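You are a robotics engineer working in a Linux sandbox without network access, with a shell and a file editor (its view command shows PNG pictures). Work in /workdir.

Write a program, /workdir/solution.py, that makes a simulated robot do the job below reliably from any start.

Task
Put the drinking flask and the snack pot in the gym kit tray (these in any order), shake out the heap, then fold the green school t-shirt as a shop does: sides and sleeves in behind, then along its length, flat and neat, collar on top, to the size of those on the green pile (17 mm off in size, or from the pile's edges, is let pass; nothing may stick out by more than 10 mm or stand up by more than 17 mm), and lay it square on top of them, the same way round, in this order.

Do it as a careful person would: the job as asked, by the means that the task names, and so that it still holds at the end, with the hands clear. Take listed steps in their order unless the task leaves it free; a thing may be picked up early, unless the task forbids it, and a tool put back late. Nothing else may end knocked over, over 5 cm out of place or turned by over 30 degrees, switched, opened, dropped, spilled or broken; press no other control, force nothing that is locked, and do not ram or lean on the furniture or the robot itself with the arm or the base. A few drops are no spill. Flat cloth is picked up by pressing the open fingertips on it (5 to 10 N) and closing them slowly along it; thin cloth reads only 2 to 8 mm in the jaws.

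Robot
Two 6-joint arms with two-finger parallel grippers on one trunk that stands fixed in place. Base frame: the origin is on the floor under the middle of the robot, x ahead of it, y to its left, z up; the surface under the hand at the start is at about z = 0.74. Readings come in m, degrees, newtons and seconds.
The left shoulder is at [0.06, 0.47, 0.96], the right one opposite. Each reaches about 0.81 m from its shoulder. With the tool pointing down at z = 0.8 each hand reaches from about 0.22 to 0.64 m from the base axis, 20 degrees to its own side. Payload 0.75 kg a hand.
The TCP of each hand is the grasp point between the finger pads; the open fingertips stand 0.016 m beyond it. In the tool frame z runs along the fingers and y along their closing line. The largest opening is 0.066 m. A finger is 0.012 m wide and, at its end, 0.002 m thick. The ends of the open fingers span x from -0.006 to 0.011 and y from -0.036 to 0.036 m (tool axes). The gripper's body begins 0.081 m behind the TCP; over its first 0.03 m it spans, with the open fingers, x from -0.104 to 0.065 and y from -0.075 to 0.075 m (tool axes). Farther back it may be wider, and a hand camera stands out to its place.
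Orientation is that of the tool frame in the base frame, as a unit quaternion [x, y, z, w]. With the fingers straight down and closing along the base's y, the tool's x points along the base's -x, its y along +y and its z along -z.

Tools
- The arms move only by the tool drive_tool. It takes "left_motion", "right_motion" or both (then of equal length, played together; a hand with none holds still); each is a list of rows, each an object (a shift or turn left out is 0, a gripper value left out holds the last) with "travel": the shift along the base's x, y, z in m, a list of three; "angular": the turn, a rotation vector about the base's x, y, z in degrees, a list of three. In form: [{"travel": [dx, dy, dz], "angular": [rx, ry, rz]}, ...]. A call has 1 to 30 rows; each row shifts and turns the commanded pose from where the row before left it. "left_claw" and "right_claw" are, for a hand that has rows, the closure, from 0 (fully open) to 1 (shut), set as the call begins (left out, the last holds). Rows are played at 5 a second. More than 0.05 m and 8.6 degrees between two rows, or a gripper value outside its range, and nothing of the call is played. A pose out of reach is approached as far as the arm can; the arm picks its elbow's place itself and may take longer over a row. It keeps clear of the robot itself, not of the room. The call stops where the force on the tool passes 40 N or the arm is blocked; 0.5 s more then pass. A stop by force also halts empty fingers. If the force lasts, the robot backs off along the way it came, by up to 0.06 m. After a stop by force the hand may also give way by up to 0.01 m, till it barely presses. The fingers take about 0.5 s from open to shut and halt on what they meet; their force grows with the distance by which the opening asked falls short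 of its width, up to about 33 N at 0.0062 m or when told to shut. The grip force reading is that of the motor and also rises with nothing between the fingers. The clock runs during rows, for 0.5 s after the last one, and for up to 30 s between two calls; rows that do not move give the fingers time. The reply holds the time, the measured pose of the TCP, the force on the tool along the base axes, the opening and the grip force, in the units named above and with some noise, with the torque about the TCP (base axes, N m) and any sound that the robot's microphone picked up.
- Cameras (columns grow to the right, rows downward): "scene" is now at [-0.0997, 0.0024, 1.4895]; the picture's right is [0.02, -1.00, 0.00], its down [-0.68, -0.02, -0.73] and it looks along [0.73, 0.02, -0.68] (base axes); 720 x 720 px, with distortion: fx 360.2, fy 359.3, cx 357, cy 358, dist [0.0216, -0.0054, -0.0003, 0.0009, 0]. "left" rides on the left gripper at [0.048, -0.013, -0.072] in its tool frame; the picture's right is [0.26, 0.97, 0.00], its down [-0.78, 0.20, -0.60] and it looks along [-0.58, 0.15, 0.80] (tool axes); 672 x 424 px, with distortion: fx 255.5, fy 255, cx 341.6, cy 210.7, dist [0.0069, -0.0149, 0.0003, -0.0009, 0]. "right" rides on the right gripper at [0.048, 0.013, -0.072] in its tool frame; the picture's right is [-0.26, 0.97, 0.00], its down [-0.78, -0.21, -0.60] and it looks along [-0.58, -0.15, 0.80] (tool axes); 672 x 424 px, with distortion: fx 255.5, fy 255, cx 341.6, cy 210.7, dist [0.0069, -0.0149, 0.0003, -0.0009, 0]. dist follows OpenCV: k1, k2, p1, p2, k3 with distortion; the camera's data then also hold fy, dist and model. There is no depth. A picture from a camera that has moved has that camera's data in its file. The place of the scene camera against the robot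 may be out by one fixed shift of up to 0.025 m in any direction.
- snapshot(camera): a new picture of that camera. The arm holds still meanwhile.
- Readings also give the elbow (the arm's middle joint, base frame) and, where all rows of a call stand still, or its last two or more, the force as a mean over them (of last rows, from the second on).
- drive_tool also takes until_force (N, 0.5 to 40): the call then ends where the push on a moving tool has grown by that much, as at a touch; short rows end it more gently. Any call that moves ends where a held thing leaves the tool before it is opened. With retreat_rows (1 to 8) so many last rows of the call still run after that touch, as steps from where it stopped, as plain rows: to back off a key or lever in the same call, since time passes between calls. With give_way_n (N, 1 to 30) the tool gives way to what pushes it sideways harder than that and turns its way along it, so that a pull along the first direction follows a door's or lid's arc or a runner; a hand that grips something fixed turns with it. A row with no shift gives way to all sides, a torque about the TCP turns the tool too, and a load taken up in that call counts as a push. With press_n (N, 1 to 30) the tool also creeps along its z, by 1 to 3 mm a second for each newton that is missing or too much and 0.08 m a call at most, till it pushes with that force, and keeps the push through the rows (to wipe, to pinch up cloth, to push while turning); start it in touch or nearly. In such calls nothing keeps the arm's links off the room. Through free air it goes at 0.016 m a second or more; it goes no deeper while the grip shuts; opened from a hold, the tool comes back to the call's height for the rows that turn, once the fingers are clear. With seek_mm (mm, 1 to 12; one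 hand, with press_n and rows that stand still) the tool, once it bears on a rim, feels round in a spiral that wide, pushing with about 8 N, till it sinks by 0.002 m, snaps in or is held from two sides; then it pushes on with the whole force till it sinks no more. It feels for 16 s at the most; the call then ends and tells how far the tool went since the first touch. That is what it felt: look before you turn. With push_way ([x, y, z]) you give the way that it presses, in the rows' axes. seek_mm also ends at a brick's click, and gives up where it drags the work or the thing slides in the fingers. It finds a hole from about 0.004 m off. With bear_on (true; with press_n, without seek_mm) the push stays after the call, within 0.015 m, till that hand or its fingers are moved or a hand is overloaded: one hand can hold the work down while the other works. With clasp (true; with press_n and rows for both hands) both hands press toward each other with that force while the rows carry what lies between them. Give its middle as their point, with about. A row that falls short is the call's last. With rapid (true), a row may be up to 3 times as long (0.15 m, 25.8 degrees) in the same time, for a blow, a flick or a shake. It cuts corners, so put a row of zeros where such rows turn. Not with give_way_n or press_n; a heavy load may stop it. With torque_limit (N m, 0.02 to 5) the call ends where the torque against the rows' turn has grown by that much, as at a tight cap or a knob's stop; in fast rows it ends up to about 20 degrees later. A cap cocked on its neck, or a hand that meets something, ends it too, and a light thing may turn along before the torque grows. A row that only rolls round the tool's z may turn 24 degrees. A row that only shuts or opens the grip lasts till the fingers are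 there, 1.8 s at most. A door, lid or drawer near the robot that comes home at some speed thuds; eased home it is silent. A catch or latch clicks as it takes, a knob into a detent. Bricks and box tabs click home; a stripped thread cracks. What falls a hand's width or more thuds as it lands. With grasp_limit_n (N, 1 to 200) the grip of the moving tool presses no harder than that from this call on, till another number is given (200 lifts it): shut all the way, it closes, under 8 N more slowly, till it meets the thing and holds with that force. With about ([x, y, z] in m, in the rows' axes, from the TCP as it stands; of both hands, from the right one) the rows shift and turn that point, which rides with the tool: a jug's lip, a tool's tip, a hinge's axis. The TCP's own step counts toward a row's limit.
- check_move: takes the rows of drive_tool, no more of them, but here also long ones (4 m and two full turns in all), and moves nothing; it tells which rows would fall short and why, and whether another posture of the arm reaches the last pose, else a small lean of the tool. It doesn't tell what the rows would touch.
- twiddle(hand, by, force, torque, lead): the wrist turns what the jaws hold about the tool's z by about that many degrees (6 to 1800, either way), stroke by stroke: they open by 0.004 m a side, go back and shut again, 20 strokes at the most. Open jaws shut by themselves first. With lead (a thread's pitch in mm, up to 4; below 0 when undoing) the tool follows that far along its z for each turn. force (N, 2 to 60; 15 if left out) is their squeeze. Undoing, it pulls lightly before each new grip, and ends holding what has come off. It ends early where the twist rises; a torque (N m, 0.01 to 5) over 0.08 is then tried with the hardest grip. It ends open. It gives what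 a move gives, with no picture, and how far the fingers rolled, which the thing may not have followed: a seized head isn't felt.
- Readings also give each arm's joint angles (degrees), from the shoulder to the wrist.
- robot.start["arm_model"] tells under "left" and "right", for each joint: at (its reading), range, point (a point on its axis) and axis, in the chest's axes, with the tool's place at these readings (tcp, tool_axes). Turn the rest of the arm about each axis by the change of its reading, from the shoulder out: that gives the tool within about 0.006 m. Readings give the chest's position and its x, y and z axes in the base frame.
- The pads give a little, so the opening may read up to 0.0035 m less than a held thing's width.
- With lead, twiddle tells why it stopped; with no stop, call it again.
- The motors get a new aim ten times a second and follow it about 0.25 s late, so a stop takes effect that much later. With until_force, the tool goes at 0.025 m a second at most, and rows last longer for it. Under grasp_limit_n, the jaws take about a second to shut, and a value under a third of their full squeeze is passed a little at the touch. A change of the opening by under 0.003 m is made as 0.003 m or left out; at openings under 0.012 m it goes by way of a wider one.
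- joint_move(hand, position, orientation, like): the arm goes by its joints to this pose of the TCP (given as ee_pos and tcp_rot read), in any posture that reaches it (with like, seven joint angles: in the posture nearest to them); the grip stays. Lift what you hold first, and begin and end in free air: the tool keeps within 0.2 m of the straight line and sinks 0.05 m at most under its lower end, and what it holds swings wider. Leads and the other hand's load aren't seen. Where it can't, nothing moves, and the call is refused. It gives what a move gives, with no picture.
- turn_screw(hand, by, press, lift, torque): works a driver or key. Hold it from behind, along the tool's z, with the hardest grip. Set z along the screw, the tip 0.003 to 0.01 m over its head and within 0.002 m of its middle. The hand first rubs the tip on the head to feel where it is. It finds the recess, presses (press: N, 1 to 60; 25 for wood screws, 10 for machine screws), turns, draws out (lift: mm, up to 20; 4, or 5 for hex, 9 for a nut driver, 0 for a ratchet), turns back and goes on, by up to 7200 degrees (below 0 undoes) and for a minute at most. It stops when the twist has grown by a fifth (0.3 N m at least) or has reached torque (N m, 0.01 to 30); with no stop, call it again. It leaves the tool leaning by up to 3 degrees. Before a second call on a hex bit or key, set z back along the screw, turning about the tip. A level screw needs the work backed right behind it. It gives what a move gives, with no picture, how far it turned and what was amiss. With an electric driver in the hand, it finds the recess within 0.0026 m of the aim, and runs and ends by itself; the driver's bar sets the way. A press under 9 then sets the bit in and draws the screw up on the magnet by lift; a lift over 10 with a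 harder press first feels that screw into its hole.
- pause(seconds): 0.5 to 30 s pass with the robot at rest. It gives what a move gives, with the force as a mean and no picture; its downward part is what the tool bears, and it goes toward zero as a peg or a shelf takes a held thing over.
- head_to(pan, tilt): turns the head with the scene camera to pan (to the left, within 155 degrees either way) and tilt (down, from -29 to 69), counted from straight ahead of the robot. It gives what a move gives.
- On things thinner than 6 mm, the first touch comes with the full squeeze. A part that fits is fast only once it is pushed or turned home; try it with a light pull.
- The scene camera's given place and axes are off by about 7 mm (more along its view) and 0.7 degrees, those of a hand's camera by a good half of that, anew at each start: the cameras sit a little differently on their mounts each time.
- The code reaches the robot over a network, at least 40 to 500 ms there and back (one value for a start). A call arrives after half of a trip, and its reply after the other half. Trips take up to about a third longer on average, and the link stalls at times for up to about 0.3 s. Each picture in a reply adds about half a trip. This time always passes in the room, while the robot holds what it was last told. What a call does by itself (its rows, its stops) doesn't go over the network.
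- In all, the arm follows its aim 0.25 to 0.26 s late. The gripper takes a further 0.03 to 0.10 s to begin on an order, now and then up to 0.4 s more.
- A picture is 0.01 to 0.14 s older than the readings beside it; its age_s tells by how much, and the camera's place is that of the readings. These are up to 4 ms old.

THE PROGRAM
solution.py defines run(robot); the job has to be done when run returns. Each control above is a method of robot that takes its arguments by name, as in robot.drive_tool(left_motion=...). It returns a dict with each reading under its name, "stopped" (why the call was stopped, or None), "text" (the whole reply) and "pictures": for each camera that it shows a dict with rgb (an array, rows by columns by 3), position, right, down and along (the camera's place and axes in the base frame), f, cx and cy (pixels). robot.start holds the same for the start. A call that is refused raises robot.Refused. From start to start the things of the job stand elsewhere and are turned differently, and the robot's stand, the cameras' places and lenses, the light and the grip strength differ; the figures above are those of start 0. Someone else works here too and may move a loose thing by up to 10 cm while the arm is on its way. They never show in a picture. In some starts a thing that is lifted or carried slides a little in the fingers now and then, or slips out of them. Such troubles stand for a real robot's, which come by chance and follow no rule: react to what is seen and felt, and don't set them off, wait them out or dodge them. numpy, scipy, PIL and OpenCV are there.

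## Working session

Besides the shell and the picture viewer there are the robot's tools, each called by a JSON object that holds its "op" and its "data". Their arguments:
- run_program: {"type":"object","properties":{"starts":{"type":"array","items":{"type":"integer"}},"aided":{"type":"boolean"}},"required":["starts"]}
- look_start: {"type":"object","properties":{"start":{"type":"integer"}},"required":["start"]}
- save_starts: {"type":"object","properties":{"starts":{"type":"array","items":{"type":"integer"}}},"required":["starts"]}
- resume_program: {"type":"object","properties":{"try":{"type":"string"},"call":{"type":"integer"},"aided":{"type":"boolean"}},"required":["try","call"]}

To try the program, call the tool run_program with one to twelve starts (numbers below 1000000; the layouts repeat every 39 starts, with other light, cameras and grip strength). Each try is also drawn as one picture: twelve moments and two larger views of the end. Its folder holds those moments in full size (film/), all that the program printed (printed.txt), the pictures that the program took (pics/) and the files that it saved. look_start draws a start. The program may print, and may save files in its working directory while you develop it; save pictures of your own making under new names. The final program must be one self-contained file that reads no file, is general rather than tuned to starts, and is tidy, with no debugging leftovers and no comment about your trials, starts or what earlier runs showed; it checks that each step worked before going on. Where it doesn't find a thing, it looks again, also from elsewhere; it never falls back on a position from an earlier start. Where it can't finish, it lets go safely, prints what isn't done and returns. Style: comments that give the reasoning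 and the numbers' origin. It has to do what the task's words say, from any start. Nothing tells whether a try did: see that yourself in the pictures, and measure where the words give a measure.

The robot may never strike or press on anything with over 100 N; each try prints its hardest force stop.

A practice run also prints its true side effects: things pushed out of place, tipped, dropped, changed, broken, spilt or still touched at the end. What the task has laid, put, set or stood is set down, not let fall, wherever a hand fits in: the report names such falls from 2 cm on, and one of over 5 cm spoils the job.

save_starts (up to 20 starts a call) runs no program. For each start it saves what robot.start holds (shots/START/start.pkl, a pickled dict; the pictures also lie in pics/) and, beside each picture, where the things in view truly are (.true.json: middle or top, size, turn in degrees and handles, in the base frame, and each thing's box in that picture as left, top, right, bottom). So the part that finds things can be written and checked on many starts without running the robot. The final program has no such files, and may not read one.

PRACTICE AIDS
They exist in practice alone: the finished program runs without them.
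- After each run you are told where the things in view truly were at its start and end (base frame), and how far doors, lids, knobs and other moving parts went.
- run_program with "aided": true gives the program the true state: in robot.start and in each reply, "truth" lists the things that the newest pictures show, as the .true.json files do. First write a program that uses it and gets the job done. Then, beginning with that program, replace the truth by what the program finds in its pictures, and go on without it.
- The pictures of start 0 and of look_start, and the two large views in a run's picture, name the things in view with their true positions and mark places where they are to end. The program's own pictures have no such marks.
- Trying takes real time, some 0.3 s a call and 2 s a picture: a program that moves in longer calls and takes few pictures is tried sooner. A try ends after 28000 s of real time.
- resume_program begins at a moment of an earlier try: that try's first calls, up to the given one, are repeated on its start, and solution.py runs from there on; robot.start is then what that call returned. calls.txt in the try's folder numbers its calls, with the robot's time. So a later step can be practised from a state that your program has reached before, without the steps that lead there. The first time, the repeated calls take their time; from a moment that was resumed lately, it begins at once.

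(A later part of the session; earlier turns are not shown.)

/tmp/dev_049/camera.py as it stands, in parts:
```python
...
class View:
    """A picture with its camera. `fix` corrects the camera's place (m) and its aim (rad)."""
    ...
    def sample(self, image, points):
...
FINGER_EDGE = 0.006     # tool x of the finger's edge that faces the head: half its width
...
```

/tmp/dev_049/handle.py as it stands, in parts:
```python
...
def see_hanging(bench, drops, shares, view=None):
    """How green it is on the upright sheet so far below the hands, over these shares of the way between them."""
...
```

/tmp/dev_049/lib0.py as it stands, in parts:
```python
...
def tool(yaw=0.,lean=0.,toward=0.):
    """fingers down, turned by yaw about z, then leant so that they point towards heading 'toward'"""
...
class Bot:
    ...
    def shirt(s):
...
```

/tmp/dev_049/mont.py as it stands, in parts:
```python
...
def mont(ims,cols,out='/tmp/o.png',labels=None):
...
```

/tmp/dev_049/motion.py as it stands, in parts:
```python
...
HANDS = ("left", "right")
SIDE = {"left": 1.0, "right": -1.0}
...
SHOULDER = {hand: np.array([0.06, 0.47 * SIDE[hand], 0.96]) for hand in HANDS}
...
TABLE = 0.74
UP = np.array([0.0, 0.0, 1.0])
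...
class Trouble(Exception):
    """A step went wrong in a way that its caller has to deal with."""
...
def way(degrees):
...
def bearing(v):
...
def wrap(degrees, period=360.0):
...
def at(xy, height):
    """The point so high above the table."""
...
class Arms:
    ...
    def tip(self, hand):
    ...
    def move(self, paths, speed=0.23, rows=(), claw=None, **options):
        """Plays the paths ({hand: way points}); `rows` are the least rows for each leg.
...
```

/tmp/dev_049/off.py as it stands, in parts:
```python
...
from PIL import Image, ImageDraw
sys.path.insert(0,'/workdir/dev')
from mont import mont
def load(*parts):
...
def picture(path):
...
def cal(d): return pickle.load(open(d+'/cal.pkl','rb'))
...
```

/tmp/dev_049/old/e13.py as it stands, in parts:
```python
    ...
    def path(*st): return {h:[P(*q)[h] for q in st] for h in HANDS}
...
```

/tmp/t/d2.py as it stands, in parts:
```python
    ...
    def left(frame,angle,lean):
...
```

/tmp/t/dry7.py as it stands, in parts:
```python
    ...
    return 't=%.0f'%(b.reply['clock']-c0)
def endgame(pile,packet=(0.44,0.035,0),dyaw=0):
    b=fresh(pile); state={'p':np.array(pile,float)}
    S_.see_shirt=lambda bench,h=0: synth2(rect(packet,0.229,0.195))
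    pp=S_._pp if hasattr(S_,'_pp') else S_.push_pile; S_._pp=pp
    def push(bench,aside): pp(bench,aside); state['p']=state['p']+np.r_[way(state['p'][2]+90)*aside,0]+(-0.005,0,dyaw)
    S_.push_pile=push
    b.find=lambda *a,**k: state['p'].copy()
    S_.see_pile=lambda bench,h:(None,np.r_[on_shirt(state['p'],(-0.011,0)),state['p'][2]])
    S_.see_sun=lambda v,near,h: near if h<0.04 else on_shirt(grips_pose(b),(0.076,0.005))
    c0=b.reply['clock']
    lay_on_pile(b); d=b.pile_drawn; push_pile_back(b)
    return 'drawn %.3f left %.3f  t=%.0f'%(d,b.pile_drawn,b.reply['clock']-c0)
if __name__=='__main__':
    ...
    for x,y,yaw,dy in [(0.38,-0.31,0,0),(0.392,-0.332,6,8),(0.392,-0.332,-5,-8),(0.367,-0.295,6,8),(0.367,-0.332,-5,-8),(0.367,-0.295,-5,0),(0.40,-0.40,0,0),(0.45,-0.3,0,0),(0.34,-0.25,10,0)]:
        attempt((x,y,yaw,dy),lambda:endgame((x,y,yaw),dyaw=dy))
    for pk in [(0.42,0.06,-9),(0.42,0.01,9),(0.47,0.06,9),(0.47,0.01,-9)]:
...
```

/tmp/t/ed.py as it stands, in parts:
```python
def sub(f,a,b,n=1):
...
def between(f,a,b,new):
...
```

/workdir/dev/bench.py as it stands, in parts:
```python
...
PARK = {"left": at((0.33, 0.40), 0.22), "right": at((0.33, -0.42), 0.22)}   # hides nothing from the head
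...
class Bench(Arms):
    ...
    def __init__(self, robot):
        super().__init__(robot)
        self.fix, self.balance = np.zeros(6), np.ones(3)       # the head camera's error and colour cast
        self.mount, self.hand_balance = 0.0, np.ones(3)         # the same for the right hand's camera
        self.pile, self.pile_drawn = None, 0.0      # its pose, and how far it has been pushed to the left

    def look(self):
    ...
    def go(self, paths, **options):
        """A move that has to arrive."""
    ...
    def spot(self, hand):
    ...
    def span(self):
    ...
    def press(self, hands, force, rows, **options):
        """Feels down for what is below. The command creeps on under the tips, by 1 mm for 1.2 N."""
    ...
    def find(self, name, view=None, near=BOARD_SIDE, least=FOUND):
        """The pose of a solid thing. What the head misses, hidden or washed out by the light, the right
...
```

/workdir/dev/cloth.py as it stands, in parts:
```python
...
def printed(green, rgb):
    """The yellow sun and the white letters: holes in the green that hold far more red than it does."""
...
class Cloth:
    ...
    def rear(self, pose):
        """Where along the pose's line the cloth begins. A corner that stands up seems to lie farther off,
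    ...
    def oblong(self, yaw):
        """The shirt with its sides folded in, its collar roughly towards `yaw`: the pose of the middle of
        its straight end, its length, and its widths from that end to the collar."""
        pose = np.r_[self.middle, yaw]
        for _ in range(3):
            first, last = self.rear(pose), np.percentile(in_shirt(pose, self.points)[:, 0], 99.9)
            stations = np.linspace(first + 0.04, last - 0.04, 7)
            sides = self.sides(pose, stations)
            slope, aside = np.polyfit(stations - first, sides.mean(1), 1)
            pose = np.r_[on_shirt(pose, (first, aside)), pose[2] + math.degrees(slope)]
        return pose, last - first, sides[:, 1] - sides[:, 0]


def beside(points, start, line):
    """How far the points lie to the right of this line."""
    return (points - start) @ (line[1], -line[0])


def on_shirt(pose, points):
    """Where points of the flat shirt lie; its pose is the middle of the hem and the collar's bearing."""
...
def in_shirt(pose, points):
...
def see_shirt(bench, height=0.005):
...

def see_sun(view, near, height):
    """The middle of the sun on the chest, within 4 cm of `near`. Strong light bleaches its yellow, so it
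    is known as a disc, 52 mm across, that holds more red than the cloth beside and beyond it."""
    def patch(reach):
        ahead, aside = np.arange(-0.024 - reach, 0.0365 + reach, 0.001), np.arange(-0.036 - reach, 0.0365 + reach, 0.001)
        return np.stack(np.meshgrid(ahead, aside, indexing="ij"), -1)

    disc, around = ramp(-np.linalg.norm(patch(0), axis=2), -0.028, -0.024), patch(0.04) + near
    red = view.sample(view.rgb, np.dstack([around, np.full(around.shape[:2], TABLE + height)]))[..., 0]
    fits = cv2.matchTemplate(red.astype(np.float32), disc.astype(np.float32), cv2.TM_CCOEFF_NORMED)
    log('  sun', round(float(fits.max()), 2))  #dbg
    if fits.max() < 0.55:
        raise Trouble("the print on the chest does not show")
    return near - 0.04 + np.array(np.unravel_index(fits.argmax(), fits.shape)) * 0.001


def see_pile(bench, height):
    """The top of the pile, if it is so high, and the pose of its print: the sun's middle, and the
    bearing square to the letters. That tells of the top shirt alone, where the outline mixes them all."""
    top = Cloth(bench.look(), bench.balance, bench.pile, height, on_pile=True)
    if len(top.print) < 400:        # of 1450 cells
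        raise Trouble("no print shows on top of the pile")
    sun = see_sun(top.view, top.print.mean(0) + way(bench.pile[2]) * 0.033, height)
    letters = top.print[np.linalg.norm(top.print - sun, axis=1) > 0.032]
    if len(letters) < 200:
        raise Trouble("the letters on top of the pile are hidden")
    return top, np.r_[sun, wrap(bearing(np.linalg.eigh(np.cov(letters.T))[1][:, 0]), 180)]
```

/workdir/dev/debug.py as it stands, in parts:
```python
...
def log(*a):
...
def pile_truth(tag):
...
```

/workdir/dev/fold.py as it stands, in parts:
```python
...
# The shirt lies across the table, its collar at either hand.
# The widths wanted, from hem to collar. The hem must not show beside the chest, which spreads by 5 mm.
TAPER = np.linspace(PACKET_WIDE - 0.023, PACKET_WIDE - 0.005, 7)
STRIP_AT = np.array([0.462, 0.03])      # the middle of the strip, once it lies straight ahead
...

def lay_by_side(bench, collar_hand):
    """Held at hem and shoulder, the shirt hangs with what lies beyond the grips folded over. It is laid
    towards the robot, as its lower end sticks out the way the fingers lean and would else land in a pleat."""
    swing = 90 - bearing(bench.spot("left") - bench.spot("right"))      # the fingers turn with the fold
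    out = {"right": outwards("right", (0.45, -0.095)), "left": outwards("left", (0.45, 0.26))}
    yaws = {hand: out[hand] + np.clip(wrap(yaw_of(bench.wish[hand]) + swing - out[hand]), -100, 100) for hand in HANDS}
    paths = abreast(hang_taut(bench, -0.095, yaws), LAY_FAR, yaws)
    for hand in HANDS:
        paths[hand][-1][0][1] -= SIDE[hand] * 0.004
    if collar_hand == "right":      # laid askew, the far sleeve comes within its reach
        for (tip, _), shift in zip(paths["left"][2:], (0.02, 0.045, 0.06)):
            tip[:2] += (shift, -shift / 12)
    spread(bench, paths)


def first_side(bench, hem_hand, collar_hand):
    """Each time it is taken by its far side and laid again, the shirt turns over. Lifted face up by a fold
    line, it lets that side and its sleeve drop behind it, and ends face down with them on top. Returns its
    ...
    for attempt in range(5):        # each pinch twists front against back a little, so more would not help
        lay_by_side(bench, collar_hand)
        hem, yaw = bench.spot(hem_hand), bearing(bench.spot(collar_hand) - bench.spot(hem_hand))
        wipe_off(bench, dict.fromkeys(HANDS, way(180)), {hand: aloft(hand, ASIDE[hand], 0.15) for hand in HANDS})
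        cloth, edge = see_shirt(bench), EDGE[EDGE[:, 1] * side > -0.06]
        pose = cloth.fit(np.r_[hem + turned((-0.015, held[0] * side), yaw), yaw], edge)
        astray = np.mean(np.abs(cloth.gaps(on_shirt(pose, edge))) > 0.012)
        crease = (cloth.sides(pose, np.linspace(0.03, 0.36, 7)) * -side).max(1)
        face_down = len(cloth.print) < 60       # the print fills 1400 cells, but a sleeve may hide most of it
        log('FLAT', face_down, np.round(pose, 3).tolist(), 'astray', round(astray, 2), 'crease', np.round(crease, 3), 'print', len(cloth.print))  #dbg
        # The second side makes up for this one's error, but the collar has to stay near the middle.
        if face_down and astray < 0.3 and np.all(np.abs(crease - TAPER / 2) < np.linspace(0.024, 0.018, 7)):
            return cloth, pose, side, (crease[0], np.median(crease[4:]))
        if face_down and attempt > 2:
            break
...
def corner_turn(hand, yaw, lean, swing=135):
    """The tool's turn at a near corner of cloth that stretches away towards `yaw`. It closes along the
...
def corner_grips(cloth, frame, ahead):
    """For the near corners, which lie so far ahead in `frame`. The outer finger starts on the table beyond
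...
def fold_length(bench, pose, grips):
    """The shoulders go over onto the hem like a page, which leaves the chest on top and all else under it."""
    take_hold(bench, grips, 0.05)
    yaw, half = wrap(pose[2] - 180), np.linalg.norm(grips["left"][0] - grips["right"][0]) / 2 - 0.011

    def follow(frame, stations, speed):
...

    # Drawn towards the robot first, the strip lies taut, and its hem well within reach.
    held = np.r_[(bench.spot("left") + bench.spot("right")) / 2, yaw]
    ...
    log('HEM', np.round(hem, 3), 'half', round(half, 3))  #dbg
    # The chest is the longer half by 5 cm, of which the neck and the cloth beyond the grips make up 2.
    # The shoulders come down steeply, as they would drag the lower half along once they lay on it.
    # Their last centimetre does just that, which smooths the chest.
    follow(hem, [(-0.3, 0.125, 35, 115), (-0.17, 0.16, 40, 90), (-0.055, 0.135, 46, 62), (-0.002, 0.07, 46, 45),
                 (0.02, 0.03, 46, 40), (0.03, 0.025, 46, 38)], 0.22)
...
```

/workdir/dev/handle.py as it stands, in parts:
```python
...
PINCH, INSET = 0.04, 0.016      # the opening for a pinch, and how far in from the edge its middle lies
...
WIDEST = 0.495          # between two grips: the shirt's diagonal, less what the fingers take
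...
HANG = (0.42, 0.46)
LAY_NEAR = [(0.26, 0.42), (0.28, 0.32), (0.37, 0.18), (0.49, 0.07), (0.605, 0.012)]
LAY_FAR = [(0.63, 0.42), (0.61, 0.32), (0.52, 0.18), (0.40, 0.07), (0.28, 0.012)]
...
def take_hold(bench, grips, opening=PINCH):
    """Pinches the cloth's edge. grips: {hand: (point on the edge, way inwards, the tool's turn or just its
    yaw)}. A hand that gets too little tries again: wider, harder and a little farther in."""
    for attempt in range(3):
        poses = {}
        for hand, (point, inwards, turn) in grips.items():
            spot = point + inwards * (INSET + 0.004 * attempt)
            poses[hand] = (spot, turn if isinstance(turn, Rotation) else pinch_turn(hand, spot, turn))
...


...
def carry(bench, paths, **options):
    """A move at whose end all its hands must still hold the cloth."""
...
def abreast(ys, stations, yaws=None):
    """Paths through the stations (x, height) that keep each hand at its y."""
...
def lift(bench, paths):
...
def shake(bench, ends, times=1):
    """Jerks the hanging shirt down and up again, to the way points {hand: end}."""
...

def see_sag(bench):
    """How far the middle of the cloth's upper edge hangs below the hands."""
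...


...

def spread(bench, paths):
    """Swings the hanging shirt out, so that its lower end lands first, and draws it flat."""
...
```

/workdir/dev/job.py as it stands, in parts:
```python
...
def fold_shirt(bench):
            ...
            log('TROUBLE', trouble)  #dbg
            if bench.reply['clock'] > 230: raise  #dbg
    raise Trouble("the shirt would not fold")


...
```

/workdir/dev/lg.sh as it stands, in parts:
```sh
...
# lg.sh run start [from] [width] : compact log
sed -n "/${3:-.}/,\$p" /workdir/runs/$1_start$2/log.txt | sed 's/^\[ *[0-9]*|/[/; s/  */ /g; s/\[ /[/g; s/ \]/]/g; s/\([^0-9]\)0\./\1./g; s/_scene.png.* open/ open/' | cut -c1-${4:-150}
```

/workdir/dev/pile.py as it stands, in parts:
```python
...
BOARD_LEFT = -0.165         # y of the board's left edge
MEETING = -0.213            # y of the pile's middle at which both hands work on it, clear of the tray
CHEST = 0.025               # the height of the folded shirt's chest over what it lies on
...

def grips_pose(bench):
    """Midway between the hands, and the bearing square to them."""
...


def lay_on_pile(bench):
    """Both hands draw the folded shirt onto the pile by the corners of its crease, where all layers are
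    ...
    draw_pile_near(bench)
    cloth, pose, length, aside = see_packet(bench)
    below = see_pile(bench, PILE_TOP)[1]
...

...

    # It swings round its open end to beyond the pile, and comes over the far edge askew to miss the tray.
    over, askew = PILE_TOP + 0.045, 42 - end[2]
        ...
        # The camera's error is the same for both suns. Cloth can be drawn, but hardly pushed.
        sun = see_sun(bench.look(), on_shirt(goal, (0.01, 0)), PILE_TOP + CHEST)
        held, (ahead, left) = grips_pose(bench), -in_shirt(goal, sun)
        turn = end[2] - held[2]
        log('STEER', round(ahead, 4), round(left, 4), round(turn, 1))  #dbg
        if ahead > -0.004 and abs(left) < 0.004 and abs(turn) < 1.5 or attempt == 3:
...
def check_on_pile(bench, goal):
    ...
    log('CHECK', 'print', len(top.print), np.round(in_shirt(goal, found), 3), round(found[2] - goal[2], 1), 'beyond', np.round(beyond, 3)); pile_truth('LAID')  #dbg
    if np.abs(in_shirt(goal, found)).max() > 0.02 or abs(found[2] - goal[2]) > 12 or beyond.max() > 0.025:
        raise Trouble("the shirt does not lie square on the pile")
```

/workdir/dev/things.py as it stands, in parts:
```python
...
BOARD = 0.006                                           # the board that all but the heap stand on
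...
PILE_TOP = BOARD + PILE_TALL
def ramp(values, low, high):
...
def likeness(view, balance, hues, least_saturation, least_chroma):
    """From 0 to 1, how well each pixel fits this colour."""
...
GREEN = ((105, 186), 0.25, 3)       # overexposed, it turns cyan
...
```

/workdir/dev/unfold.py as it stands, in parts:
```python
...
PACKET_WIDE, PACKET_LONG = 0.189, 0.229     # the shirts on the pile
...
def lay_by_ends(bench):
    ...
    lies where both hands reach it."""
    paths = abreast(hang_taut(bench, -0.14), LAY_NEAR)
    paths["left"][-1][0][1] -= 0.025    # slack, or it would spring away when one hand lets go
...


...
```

View /tmp/p.png

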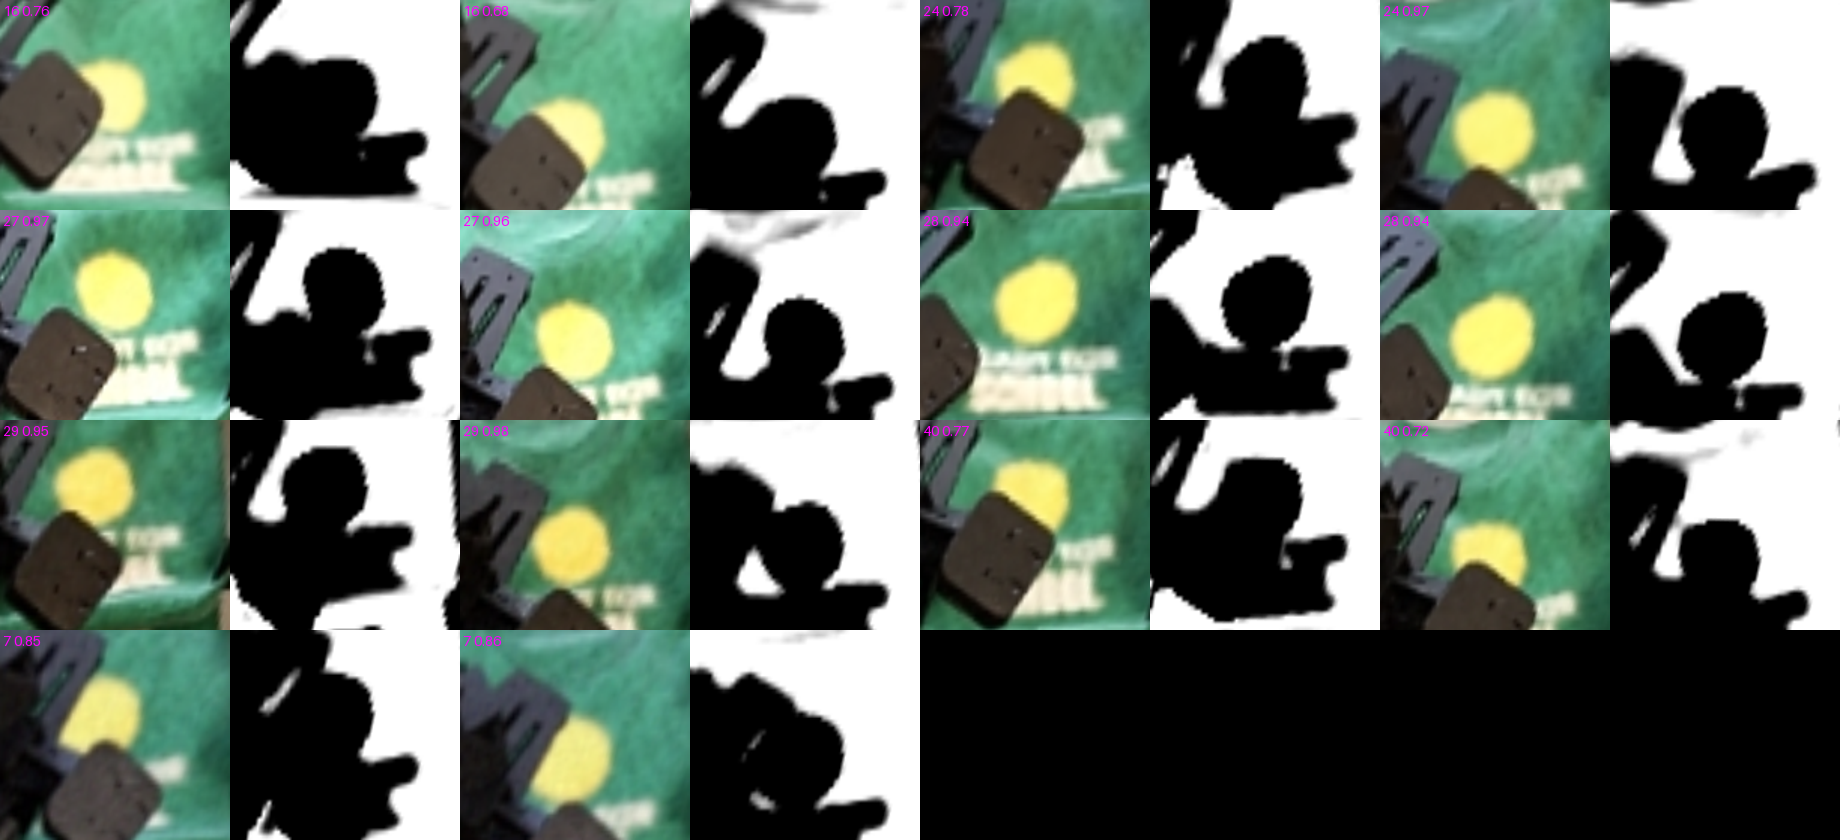

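```bash
cd /tmp/t; cat > sunocc.py <<'E'
import sys,re,glob,os; sys.path.insert(0,'/workdir/dev')
from off import *
from PIL import ImageDraw
ns=load('motion','camera','things','bench','stow','cloth'); ns['log']=lambda *a:0
globals().update({k:ns[k] for k in ns if not k.startswith('__')})
ims=[];Ls=[]
def sun2(view,balance,near,height):
    def patch(reach):
        ahead, aside = np.arange(-0.024 - reach, 0.0365 + reach, 0.001), np.arange(-0.036 - reach, 0.0365 + reach, 0.001)
        return np.stack(np.meshgrid(ahead, aside, indexing="ij"), -1)
    disc, around = ramp(-np.linalg.norm(patch(0), axis=2), -0.028, -0.024), patch(0.04) + near
    G=np.dstack([around, np.full(around.shape[:2], TABLE + height)])
    rgb=view.sample(view.rgb,G); green=view.sample(likeness(view,balance,*GREEN),G)>0.5
    red=rgb[...,0].astype(np.float32); middle=(np.median(red[green])+np.percentile(red,99))/2
    red[~green]=np.maximum(red[~green],middle)
    fits = cv2.matchTemplate(red, disc.astype(np.float32), cv2.TM_CCOEFF_NORMED)
    return rgb,near - 0.04 + np.array(np.unravel_index(fits.argmax(), fits.shape)) * 0.001,fits.max()
for d in sorted(glob.glob('/workdir/runs/051_*')):
    c=cal(d); L=open(d+'/log.txt').read(); m=re.findall(r'pic (\d+_scene.png)[^\n]*\n  sun ([\d.]+)\nSTEER',L)
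    gl=re.findall(r'goal \[([^\]]*)\]',L)
    if not m: m=re.findall(r'pic (\d+_scene.png)[^\n]*\n  sun ([\d.]+)\nTROUBLE',L)
    if not m or not gl: continue
    goal=np.array(gl[-1].split(),float)
    for f,q in m:
        v=View(picture(f'{d}/pics/{f}'),c[0]); near=goal[:2]+(0.01,0); rgb,p,fit=sun2(v,c[2],near,PILE_TOP+0.025)
        try: p0=see_sun(v,near,PILE_TOP+0.025)
        except Trouble: p0=near
        im=Image.fromarray(rgb[::-1,::-1]).resize((rgb.shape[1]*2,rgb.shape[0]*2)); dr=ImageDraw.Draw(im)
        for P,col in ((p0,(255,0,0)),(p,(0,0,255))):
            r=(rgb.shape[0]-1-(P[0]-near[0]+0.064)*1000)*2; cc=(rgb.shape[1]-1-(P[1]-near[1]+0.076)*1000)*2
            dr.ellipse((cc-52,r-52,cc+52,r+52),outline=col)
        ims.append(im); Ls.append('%s %s %.2f'%(d.split('start')[1],q,fit))
mont(ims,6,'/tmp/p.png',Ls)
E
python3 sunocc.py
```

```text
(no output)
```

View /tmp/p.png

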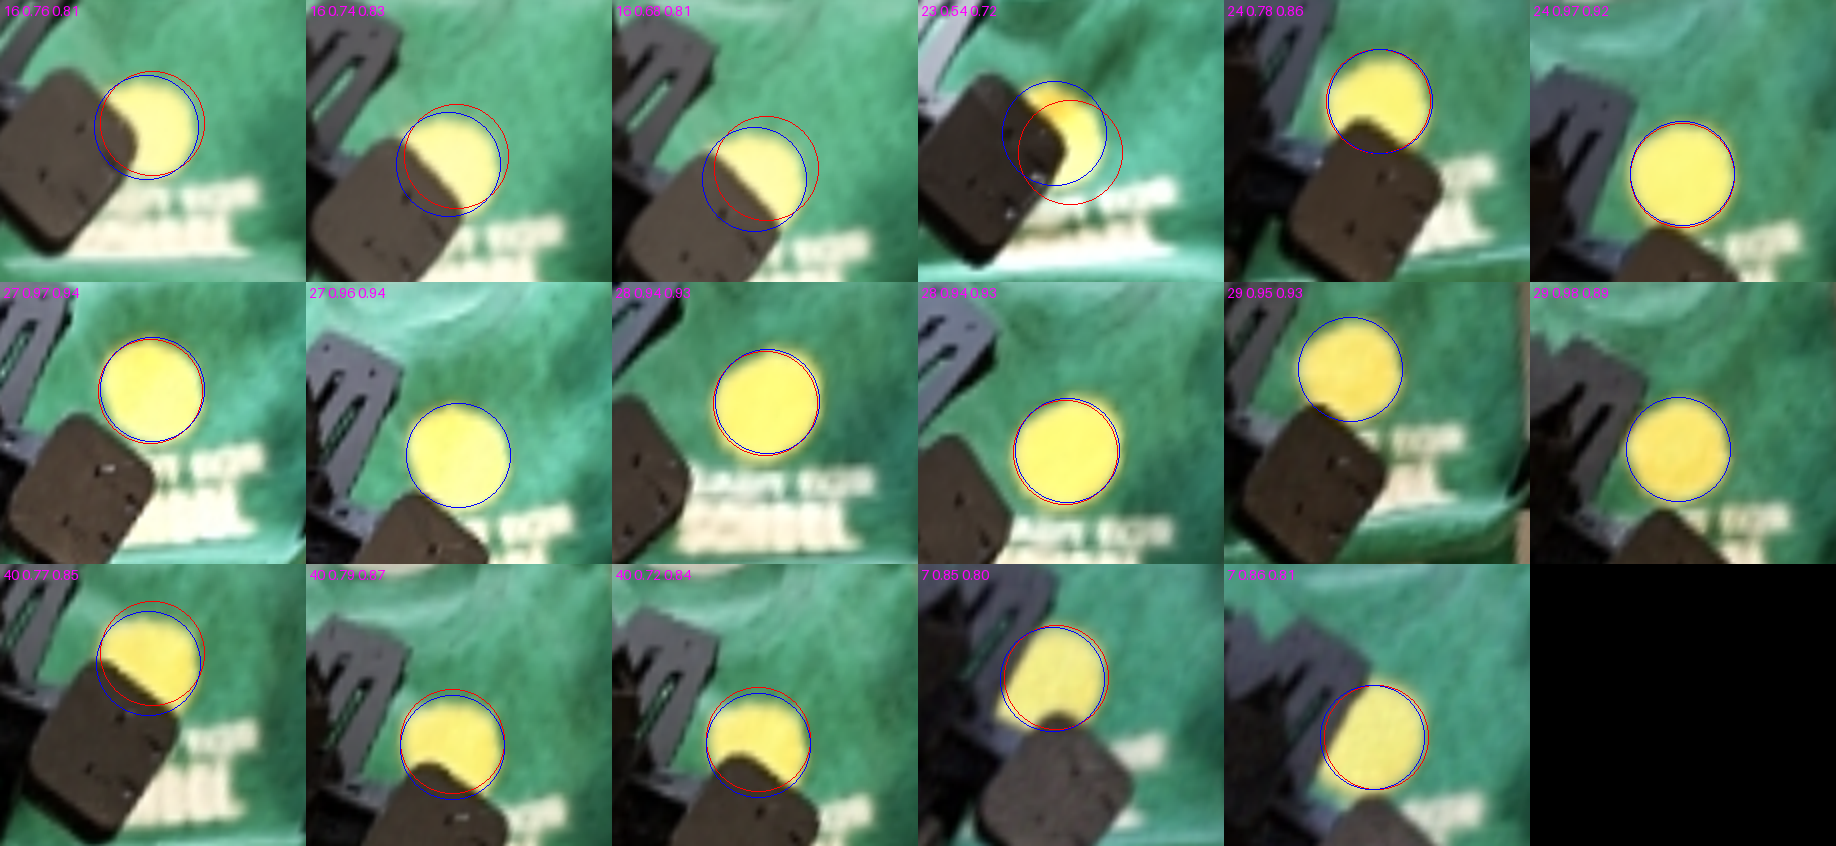

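```bash
cd /workdir/runs; grep -n 'PACKET\|END\|STEER\|CHECK\|TROUBLE\|MISSED\|HEM\|STRIP' 051_start40/log.txt | cut -c1-220; tail -22 051_start40/log.txt | cut -c1-200; ls 051_start40/pics | tail -14 | tr '\n' ' '
```

```text
131:STRIP [ 0.355 -0.117 86.406] 0.427 [0.167 0.17  0.181 0.18  0.187 0.188 0.191]
138:STRIP [6.56000e-01 2.50000e-02 1.77689e+02] 0.421 [0.166 0.171 0.177 0.181 0.182 0.186 0.187]
145:HEM [ 0.64   0.024 -2.311] half 0.082
151:PACKET [ 0.47   0.044 -4.404] 0.225 [0.188 0.189 0.191 0.192 0.193 0.191 0.194] sun [-0.095  0.   ] 1411
162:PACKET [ 0.47   0.044 -4.354] 0.225 [0.188 0.189 0.191 0.192 0.192 0.191 0.194] sun [-0.095  0.   ] 1410
169:END below [ 0.365 -0.215  3.508] goal [ 0.366 -0.215  3.508] end [ 0.294 -0.219  4.405] half 0.081 skew 0.9
173:STEER -0.0409 0.0019 2.1
177:STEER 0.0028 -0.0038 -1.7
181:STEER 0.0018 -0.0037 -1.8
185:TROUBLE the print on the chest does not show
[2019|257.4] press        L [0.494 0.126 0.743] e=[-1  2 -3] l=13 F=[-2  3 11] w=54.6 R [ 0.482 -0.038  0.748] e=[-2  2 -3] l=13 F=[-6 -5 10] w=53.9
[2046|259.5] grip         L [0.493 0.12  0.742] e=[-2 -5  4] l=14 F=[ 2 -2  7] w=3.8 R [ 0.484 -0.034  0.75 ] e=[0 7 7] l=14 F=[10 10  8] w=7.3
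END below [ 0.365 -0.215  3.508] goal [ 0.366 -0.215  3.508] end [ 0.294 -0.219  4.405] half 0.081 skew 0.9
[2154|268.1] lay_on_pile  L [ 0.316 -0.138  0.794] e=[  3   4 -18] l=21 F=[ 10 -20  -2] w=3.2 R [ 0.323 -0.3    0.811] e=[-3  3 -1] l=22 F=[ 8  3 -4] w=6.6
  pic 151_scene.png [[0.473, -0.218, 0.801], [0.47, -0.245, 0.797], [0.436, -0.285, 0.797], [0.399, -0.175, 0.797]] [0.503, -0.207, 0.775] open 0.28 top 0.825
  sun 0.77
STEER -0.0409 0.0019 2.1
[2184|270.5] lay_on_pile  L [ 0.27  -0.142  0.801] e=[  0   4 -23] l=20 F=[  8 -22  -4] w=3.2 R [ 0.287 -0.304  0.807] e=[-1  2  1] l=22 F=[ 6  3 -3] w=6.6
  pic 153_scene.png [[0.43, -0.21, 0.801], [0.43, -0.237, 0.797], [0.399, -0.281, 0.796], [0.353, -0.173, 0.797]] [0.469, -0.196, 0.789] open 0.29 top 0.821
  sun 0.79
STEER 0.0028 -0.0038 -1.7
[2209|272.1] lay_on_pile  L [ 0.271 -0.143  0.805] e=[ -4   5 -22] l=20 F=[ 0  0 -5] w=3.2 R [ 0.288 -0.304  0.807] e=[0 3 2] l=23 F=[ 6  1 -1] w=6.6
  pic 155_scene.png [[0.43, -0.21, 0.801], [0.43, -0.237, 0.797], [0.399, -0.281, 0.796], [0.353, -0.173, 0.797]] [0.469, -0.196, 0.789] open 0.29 top 0.825
  sun 0.72
STEER 0.0018 -0.0037 -1.8
[2247|273.9] lay_on_pile  L [ 0.275 -0.146  0.814] e=[ -3   3 -13] l=21 F=[-4 10 -1] w=2.8 R [ 0.287 -0.304  0.806] e=[0 3 3] l=23 F=[4 2 1] w=6.6
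  pic 157_scene.png [[0.43, -0.21, 0.801], [0.43, -0.238, 0.797], [0.399, -0.281, 0.796], [0.353, -0.174, 0.797]] [0.468, -0.196, 0.789] open 0.29 top 0.835
  sun 0.47
TROUBLE the print on the chest does not show
[2311|277.2] lay_aside    L [0.278 0.078 0.796] e=[-2  0  1] l=7 F=[-3  5  1] w=2.8 R [ 0.283 -0.08   0.799] e=[-3  0  4] l=7 F=[-4 -5  1] w=6.6
[2332|278.7] grip         L [0.278 0.079 0.794] e=[-2  1  0] l=6 F=[-1  1  3] w=29.7 R [ 0.285 -0.082  0.794] e=[-2 -2  0] l=6 F=[-4 -8  1] w=29.4
[2359|283.5] park         L [0.327 0.4   0.958] e=[-3  0 -2] l=2 F=[ 2 -1 -5] w=65.8 R [ 0.329 -0.417  0.959] e=[-1  3 -1] l=2 F=[ 3  1 -3] w=65.5
141_scene.json 141_scene.png 142_scene.json 142_scene.png 143_scene.json 143_scene.png 151_scene.json 151_scene.png 153_scene.json 153_scene.png 155_scene.json 155_scene.png 157_scene.json 157_scene.png 
```

```bash
cd /workdir/dev; cp -r /workdir/dev /tmp/dev_051; cat > /tmp/t/e52.py <<'E'
exec(open('/tmp/t/ed.py').read())
# --- the sun
between('cloth.py','def see_sun(','def see_pile(','''def see_sun(view, balance, near, height):
    """The middle of the sun on the chest, within 4 cm of `near`; or None. Strong light bleaches its yellow,
    so it is known as a disc, 52 mm across, that holds more red than the cloth beside and beyond it."""
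    def patch(reach):
        ahead, aside = np.arange(-0.024 - reach, 0.0365 + reach, 0.001), np.arange(-0.036 - reach, 0.0365 + reach, 0.001)
        return np.stack(np.meshgrid(ahead, aside, indexing="ij"), -1)

    disc, around = ramp(-np.linalg.norm(patch(0), axis=2), -0.028, -0.024), patch(0.04) + near
    ground = np.dstack([around, np.full(around.shape[:2], TABLE + height)])
    red = view.sample(view.rgb, ground)[..., 0].astype(np.float32)
    cloth = view.sample(likeness(view, balance, *GREEN), ground) > 0.5
    if not cloth.any():
        return None
    # A dark gripper in the way must count neither as sun nor as cloth.
    red[~cloth] = np.maximum(red[~cloth], (np.median(red[cloth]) + np.percentile(red, 99)) / 2)
    fits = cv2.matchTemplate(red, disc.astype(np.float32), cv2.TM_CCOEFF_NORMED)
    log('  sun', round(float(fits.max()), 2))  #dbg
    if fits.max() < 0.65:       # in full view it fits by 0.9, half hidden by 0.75
        return None
    return near - 0.04 + np.array(np.unravel_index(fits.argmax(), fits.shape)) * 0.001


''')
between('cloth.py','    if len(top.print) < 400:','    letters = ','''    sun = None
    if len(top.print) > 400:        # of 1450 cells
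        sun = see_sun(top.view, bench.balance, top.print.mean(0) + way(bench.pile[2]) * 0.033, height)
    if sun is None:
        raise Trouble("no print shows on top of the pile")
''')
sub('cloth.py','''        return pose, last - first, sides[:, 1] - sides[:, 0]
''','''        return pose, last - first, sides[:, 1] - sides[:, 0]

    def bulge(self, pose, length):
        """By how much anything sticks out of the straight line along either side."""
        stations = np.linspace(0.03, length - 0.035, 12)
        sides = self.sides(pose, stations) * (-1, 1)
        return np.max(sides - np.c_[stations, np.ones(12)] @ np.polyfit(stations, sides, 1))
''')
# --- pinches
sub('handle.py','''    """Pinches the cloth's edge. grips: {hand: (point on the edge, way inwards, the tool's turn or just its
    yaw)}. A hand that gets too little tries again: wider, harder and a little farther in."""''',
'''    """Pinches the cloth's edge. grips: {hand: (point on the edge, way inwards, the tool's turn or just its
    yaw)}. A wider opening takes a deeper bite. A hand that gets too little tries again: wider, harder and
    farther in."""''')
sub('handle.py','(INSET + 0.004 * attempt)','(INSET + (opening - PINCH) / 3 + 0.006 * attempt)')
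# --- which face
between('handle.py','def see_sag(','def spread(','''def see_hanging(bench):
    """How far the middle of the cloth's upper edge hangs below the hands, and whether its print shows."""
    view, right = bench.look(), bench.tip("right")
    green = likeness(view, bench.balance, *GREEN)

    def sheet(shares, drops):
        share, drop = np.meshgrid(shares, drops)
        return right + (bench.tip("left") - right) * share[..., None] - UP * drop[..., None]

    cloth = ndimage.uniform_filter(view.sample(green, sheet(np.linspace(0.3, 0.7, 50), np.arange(0, 0.22, 0.005))), 5) > 0.55
    whole = sheet(np.linspace(-0.1, 1.1, 200), np.arange(-0.05, 0.4, 0.002))
    marks = printed(view.sample(green, whole), view.sample(view.rgb, whole)).sum()      # 1100 or more, or next to none
    log('  marks', marks)  #dbg
    return np.percentile(cloth.argmax(0), 70) * 0.005, marks > 400


def hang_taut(bench, right_y, yaws=None):
    """Both hands lift the shirt and shake it out. The pull is far too small to be felt, so they part
    by the slack that the sag of its upper edge shows. Returns the y of each hand, and whether the
    shirt's front faces the robot."""
    ys = {"right": right_y, "left": right_y + bench.span() + 0.01}
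    lift(bench, abreast(ys, [HANG], yaws))
    for attempt in range(4):
        shake(bench, {hand: path[0] for hand, path in abreast(ys, [HANG], yaws).items()})
        (sag, facing), span = see_hanging(bench), ys["left"] - right_y
        log('SAG', round(sag, 3), 'span', round(span, 3))  #dbg
        if sag < 0.018 or span > WIDEST - 0.005:
            break
        ys["left"] += min(2.4 * sag ** 2 / span + 0.005, 0.06, WIDEST - span)     # a sagging rope's slack
    return ys, facing


''')
sub('unfold.py','abreast(hang_taut(bench, -0.14), LAY_NEAR)','abreast(hang_taut(bench, -0.14)[0], LAY_NEAR)')
sub('fold.py','''towards the robot, as its lower end sticks out the way the fingers lean and would else land in a pleat."""''',
'''towards the robot, as its lower end sticks out the way the fingers lean and would else land in a pleat.
    The face that the robot sees lands underneath. Returns whether that is the front."""''')
sub('fold.py','''    paths = abreast(hang_taut(bench, -0.095, yaws), LAY_FAR, yaws)
''','''    ys, facing = hang_taut(bench, -0.095, yaws)
    paths = abreast(ys, LAY_FAR, yaws)
''')
sub('fold.py','''    spread(bench, paths)


def first_side''','''    spread(bench, paths)
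    return facing


def first_side''')
sub('fold.py','''        lay_by_side(bench, collar_hand)
        hem, yaw''','''        face_down = lay_by_side(bench, collar_hand)
        hem, yaw''')
sub('fold.py','''        face_down = len(cloth.print) < 60       # the print fills 1400 cells, but a sleeve may hide most of it
''','')
sub('fold.py','PACKET_WIDE - 0.023, PACKET_WIDE - 0.005','PACKET_WIDE - 0.023, PACKET_WIDE - 0.011')
sub('fold.py','which spreads by 5 mm.','which spreads by 1 cm.')
# --- the length
sub('fold.py','''    take_hold(bench, grips, 0.05)
    yaw, half = wrap(pose[2] - 180), np.linalg.norm(grips["left"][0] - grips["right"][0]) / 2 - 0.011
''','''    take_hold(bench, grips, 0.056)
    yaw, half = wrap(pose[2] - 180), np.linalg.norm(grips["left"][0] - grips["right"][0]) / 2 - 0.015
''')
between('fold.py','    # Drawn towards the robot first','    # The chest is the longer half','''    # Drawn towards the robot first, the strip lies taut. The higher the hands, the nearer its hem comes,
    # till the right one, whose wrist is bent the more, reaches past it.
    held = np.r_[(bench.spot("left") + bench.spot("right")) / 2, yaw]
    follow(held, [(0, 0.02, 18, 135)], 0.1)
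    for height in (0.1, 0.14, 0.18):
        follow(held, [(min(0.255 - held[0], 0), height, 20 + 100 * height, 128)], 0.1)
        cloth = see_shirt(bench, 0.008)
        drawn = cloth.rear(pose)
        hem = np.r_[on_shirt(pose, (drawn, cloth.sides(pose, drawn + np.array([0.03, 0.06])).mean())), yaw]
        log('HEM', np.round(hem, 3), 'half', round(half, 3))  #dbg
        if np.linalg.norm(on_shirt(hem, (0.03, -half)) - SHOULDER["right"][:2]) < 0.725:
            break
''')
sub('fold.py','[(-0.3, 0.125, 35, 115), (-0.17, 0.16, 40, 90)','[(-0.3, max(height, 0.125), 35, 115), (-0.17, 0.16, 40, 90)')
sub('fold.py','make up 2.','make up 2.5.')
# --- the pile
between('pile.py','MEETING = ','def grips_pose','''MEETING = -0.212            # y of the pile's middle at which both hands work on it, clear of the tray
CHEST = 0.025               # the height of the folded shirt's chest over what it lies on


def push_pile(bench, aside):
    """The right hand's open fingertips push the pile so far to the left. They have to pass over the
    board and under the upper shirt, so they feel for the ground first."""
    # The pile squares itself to the two tips, which are some degrees off their reading. So they are
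    # turned against the turn that it has taken so far.
    yaw, push = bench.pile_home[2] - np.clip(bench.pile[2] - bench.pile_home[2], -10, 10), np.array([0, np.sign(aside)])
    turn = tool(yaw + 90, 25, bearing(push))        # leant, the fingers keep off the shirts on top
    start = bench.pile[:2] + (0.005, 0) - push * (PACKET_WIDE / 2 + FINGER_EDGE + 0.024)
    back = -turn.apply(UP)
    bench.go({"right": [(at(bench.aim["right"][0], max(bench.aim["right"][0][2] - TABLE, 0.16)), None),
                        (at(start, 0.015) + back * 0.14, turn), (at(start, 0.015), None)]}, claw=0)
    bench.press(["right"], 3, rows=10)
    height = bench.tip("right")[2] - TABLE + 0.016 - (BOARD if start[1] < BOARD_LEFT else 0)
    bench.move({"right": [(at(start, height + 0.02), None), (at(start, height), None),
                          (at(start + push * (abs(aside) + 0.024), height), None), (None, None)]}, speed=0.06)
    off = at(bench.aim["right"][0][:2] - push * 0.02, height)
    bench.go({"right": [(off, None), (off + back * 0.15, None), (PARK["right"] + (0, -0.1, 0), tool(40))]})


def slide_pile(bench, y):
    """Its outline changes with a third shirt on it, so the print on top tells how far it has gone."""
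    give = 0.008        # of the cloth and the soft arm; it grows by what a push has fallen short
    for attempt in range(5):
        aside = y - bench.pile[1]
        if abs(aside) < 0.018:
            return
        before = see_pile(bench, PILE_TOP + CHEST / 2)[1]
        push_pile(bench, aside + np.sign(aside) * give)
        bench.pile = bench.pile + see_pile(bench, PILE_TOP + CHEST / 2)[1] - before
        log('SLID', np.round(bench.pile, 3), 'to', round(y, 3), 'home', np.round(bench.pile_home, 3)); pile_truth('  ')  #dbg
        give = np.clip(give + (y - bench.pile[1]) * np.sign(aside) / 2, 0, 0.025)
    raise Trouble("the pile does not slide")


def draw_pile_near(bench):
    """The left arm is too short for the pile, so the pile comes some way to meet it."""
    bench.pile = bench.find("pile", near=(bench.pile, 0.13))
    if bench.pile_home is None:
        bench.pile_home = bench.pile
    slide_pile(bench, MEETING)


def push_pile_back(bench):
    if bench.pile_home is not None:
        slide_pile(bench, bench.pile_home[1])


def see_packet(bench):
    """Checks the folded shirt. Returns its picture, the pose of its crease, and how far to the left of
    its middle line the sun lies."""
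    cloth = see_shirt(bench, 0.012)
    pose, length, widths = cloth.oblong(0)
    sun = see_sun(cloth.view, bench.balance, on_shirt(pose, (length - 0.105, 0)), CHEST)
    log('PACKET', np.round(pose, 3), round(length, 3), np.round(widths, 3), 'sun', sun is not None and np.round(in_shirt(pose, sun) - (length, 0), 3), len(cloth.print), 'bulge', round(cloth.bulge(pose, length), 4))  #dbg
    if sun is None or abs(in_shirt(pose, sun)[1]) > 0.025:
        raise Trouble("the chest does not lie on top")
    # The raised crease makes it seem 8 mm shorter, and its rounded sides 3 mm wider than it is.
    if (abs(length + 0.008 - PACKET_LONG) > 0.02 or np.abs(widths - 0.003 - PACKET_WIDE).max() > 0.02
            or cloth.bulge(pose, length) > 0.008):
        raise Trouble("the length is not folded neatly")
    return cloth, pose, in_shirt(pose, sun)[1]


''')
between('pile.py','    cloth, pose, length, aside = see_packet(bench)','    # It swings round','''    cloth, pose, aside = see_packet(bench)
    below = see_pile(bench, PILE_TOP)[1]
    # With sun over sun the collars agree. Let go, the shirt settles by 3 mm and 1.5 degrees to the left.
    goal = np.r_[on_shirt(below, (0.002, aside - 0.003)), below[2]]
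    take_hold(bench, corner_grips(cloth, pose, 0.007), 0.06)
    start, half = grips_pose(bench), bench.span() / 2 + 0.004
    sun_held = np.array([0.068, aside - in_shirt(pose, start)[1]])      # seen from the grips
    end = np.r_[on_shirt(goal, -sun_held), goal[2] + start[2] - pose[2] - 1.5]
    log('END', 'below', np.round(below, 3), 'goal', np.round(goal, 3), 'end', np.round(end, 3), 'half', round(half, 3), 'skew', round(start[2] - pose[2], 1))  #dbg

    def follow(stations, speed, lags=dict.fromkeys(HANDS, 0)):
        """Stations are (middle, yaw, height). The left hand leans the more, which keeps its camera off the print."""
        carry(bench, {hand: [(at(xy + way(yaw + 90) * half * SIDE[hand], height) - lags[hand],
                              corner_turn(hand, yaw, 26 + 4 * SIDE[hand])) for xy, yaw, height in stations]
                      for hand in HANDS}, speed=speed)

''')
between('pile.py','        sun = see_sun(bench.look(), on_shirt(goal, (0.01, 0))','        turn = end[2]','''        held = grips_pose(bench)
        sun = see_sun(bench.look(), bench.balance, on_shirt(held, sun_held), PILE_TOP + CHEST)
        if sun is None:
            sun = on_shirt(held, sun_held)
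        sun_held, (ahead, left) = in_shirt(held, sun), -in_shirt(goal, sun)
''')
sub('pile.py',"round(left, 4), round(turn, 1))","round(left, 4), round(turn, 1), 'held', np.round(sun_held, 3))")
sub('pile.py','.max() > 0.02 or abs(found[2] - goal[2]) > 12 or beyond.max() > 0.025','.max() > 0.015 or abs(found[2] - goal[2]) > 12 or beyond.max() > 0.018')
sub('bench.py','self.pile, self.pile_drawn = None, 0.0      # its pose, and how far it has been pushed to the left','self.pile = self.pile_home = None       # its pose now, and before the robot has pushed it')
sub('job.py',"> 230: raise","> 150: raise")
E
python3 /tmp/t/e52.py && ./b.sh m1 && cd /tmp/t && python3 - <<'E'
s=open('/tmp/t/dry7.py').read()
s=s.replace("state['p']=state['p']+np.r_[way(state['p'][2]+90)*aside,0]+(-0.005,0,dyaw)","state['p']=state['p']+(-0.005,aside-np.sign(aside)*short,dyaw)")
s=s.replace("dyaw=0):","dyaw=0,short=0.008):")
s=s.replace("S_.see_sun=lambda v,near,h: near if h<0.04 else on_shirt(grips_pose(b),(0.076,0.005))","S_.see_sun=lambda v,bal,near,h: near if h<0.04 else on_shirt(grips_pose(b),(0.07,0.005))")
s=s.replace("lay_on_pile(b); d=b.pile_drawn; push_pile_back(b)\n    return 'drawn %.3f left %.3f  t=%.0f'%(d,b.pile_drawn,","lay_on_pile(b); d=b.pile[1]; push_pile_back(b)\n    return 'met %.3f left %.3f  t=%.0f'%(d,b.pile[1]-pile[1],")
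s=s.replace("attempt((x,y,yaw,dy),lambda:endgame((x,y,yaw),dyaw=dy))","attempt((x,y,yaw,dy),lambda:endgame((x,y,yaw),dyaw=dy)); attempt((x,y,yaw,dy,'short'),lambda:endgame((x,y,yaw),dyaw=dy,short=0.025))")
open('/tmp/t/dry7.py','w').write(s)
E
python3 dry7.py 2>&1 | grep '^ok\|^TRB\|^ERR\|Error\|File'
```

```text
ok  (1, (0.675, 0.035, 180)) t=39 0s
ok  (1, (0.655, 0.02, 186)) t=37 0s
TRB (1, (0.69, 0.058, 174)) the right hand cannot reach [ 0.664 -0.022  0.765] ['<lambda>', 'strip', 'fold_length', 'follow', 'carry']
TRB (1, (0.69, 0.058, 187)) the right hand cannot reach [ 0.671 -0.017  0.77 ] ['<lambda>', 'strip', 'fold_length', 'follow', 'carry']
ok  (1, (0.66, 0.002, 173)) t=37 0s
TRB (1, (0.69, 0.09, 190)) the right hand cannot reach [0.658 0.006 0.79 ] ['<lambda>', 'strip', 'fold_length', 'follow', 'carry']
ok  (1, (0.6, -0.06, 165)) t=49 0s
ok  (-1, (0.675, 0.035, 180)) t=38 0s
ok  (-1, (0.655, 0.02, 186)) t=36 0s
TRB (-1, (0.69, 0.058, 174)) the right hand cannot reach [ 0.664 -0.022  0.765] ['<lambda>', 'strip', 'fold_length', 'follow', 'carry']
TRB (-1, (0.69, 0.058, 187)) the right hand cannot reach [ 0.671 -0.017  0.77 ] ['<lambda>', 'strip', 'fold_length', 'follow', 'carry']
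ok  (-1, (0.66, 0.002, 173)) t=36 0s
TRB (-1, (0.69, 0.09, 190)) the right hand cannot reach [0.658 0.006 0.79 ] ['<lambda>', 'strip', 'fold_length', 'follow', 'carry']
ok  (-1, (0.6, -0.06, 165)) t=48 0s
ok  (0.38, -0.31, 0, 0) met -0.212 left -0.000  t=61 0s
ok  (0.38, -0.31, 0, 0, 'short') met -0.229 left 0.017  t=61 0s
ok  (0.392, -0.332, 6, 8) met -0.214 left -0.001  t=62 0s
ok  (0.392, -0.332, 6, 8, 'short') met -0.221 left 0.016  t=73 1s
ok  (0.392, -0.332, -5, -8) met -0.210 left 0.001  t=62 0s
ok  (0.392, -0.332, -5, -8, 'short') met -0.227 left 0.009  t=74 1s
ok  (0.367, -0.295, 6, 8) met -0.214 left -0.001  t=60 1s
ok  (0.367, -0.295, 6, 8, 'short') met -0.221 left 0.016  t=72 1s
ok  (0.367, -0.332, -5, -8) met -0.210 left 0.001  t=62 1s
ok  (0.367, -0.332, -5, -8, 'short') met -0.227 left 0.009  t=75 0s
ok  (0.367, -0.295, -5, 0) met -0.212 left 0.000  t=60 1s
ok  (0.367, -0.295, -5, 0, 'short') met -0.229 left 0.017  t=60 1s
ok  (0.4, -0.4, 0, 0) met -0.212 left 0.000  t=64 1s
ok  (0.4, -0.4, 0, 0, 'short') met -0.229 left 0.017  t=63 1s
TRB (0.45, -0.3, 0, 0) no smooth way for the wrist ['<lambda>', 'endgame', 'lay_on_pile', 'follow', 'carry']
TRB (0.45, -0.3, 0, 0, 'short') the left hand cannot reach [ 0.49  -0.183  0.833] ['<lambda>', 'endgame', 'lay_on_pile', 'follow', 'carry']
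ok  (0.34, -0.25, 10, 0) met -0.212 left 0.000  t=60 1s
ok  (0.34, -0.25, 10, 0, 'short') met -0.229 left 0.017  t=59 1s
ok  (0.42, 0.06, -9) met -0.212 left -0.000  t=61 1s
ok  (0.42, 0.01, 9) met -0.212 left -0.000  t=60 1s
ok  (0.47, 0.06, 9) met -0.212 left -0.000  t=62 1s
ok  (0.47, 0.01, -9) met -0.212 left -0.000  t=61 1s
```

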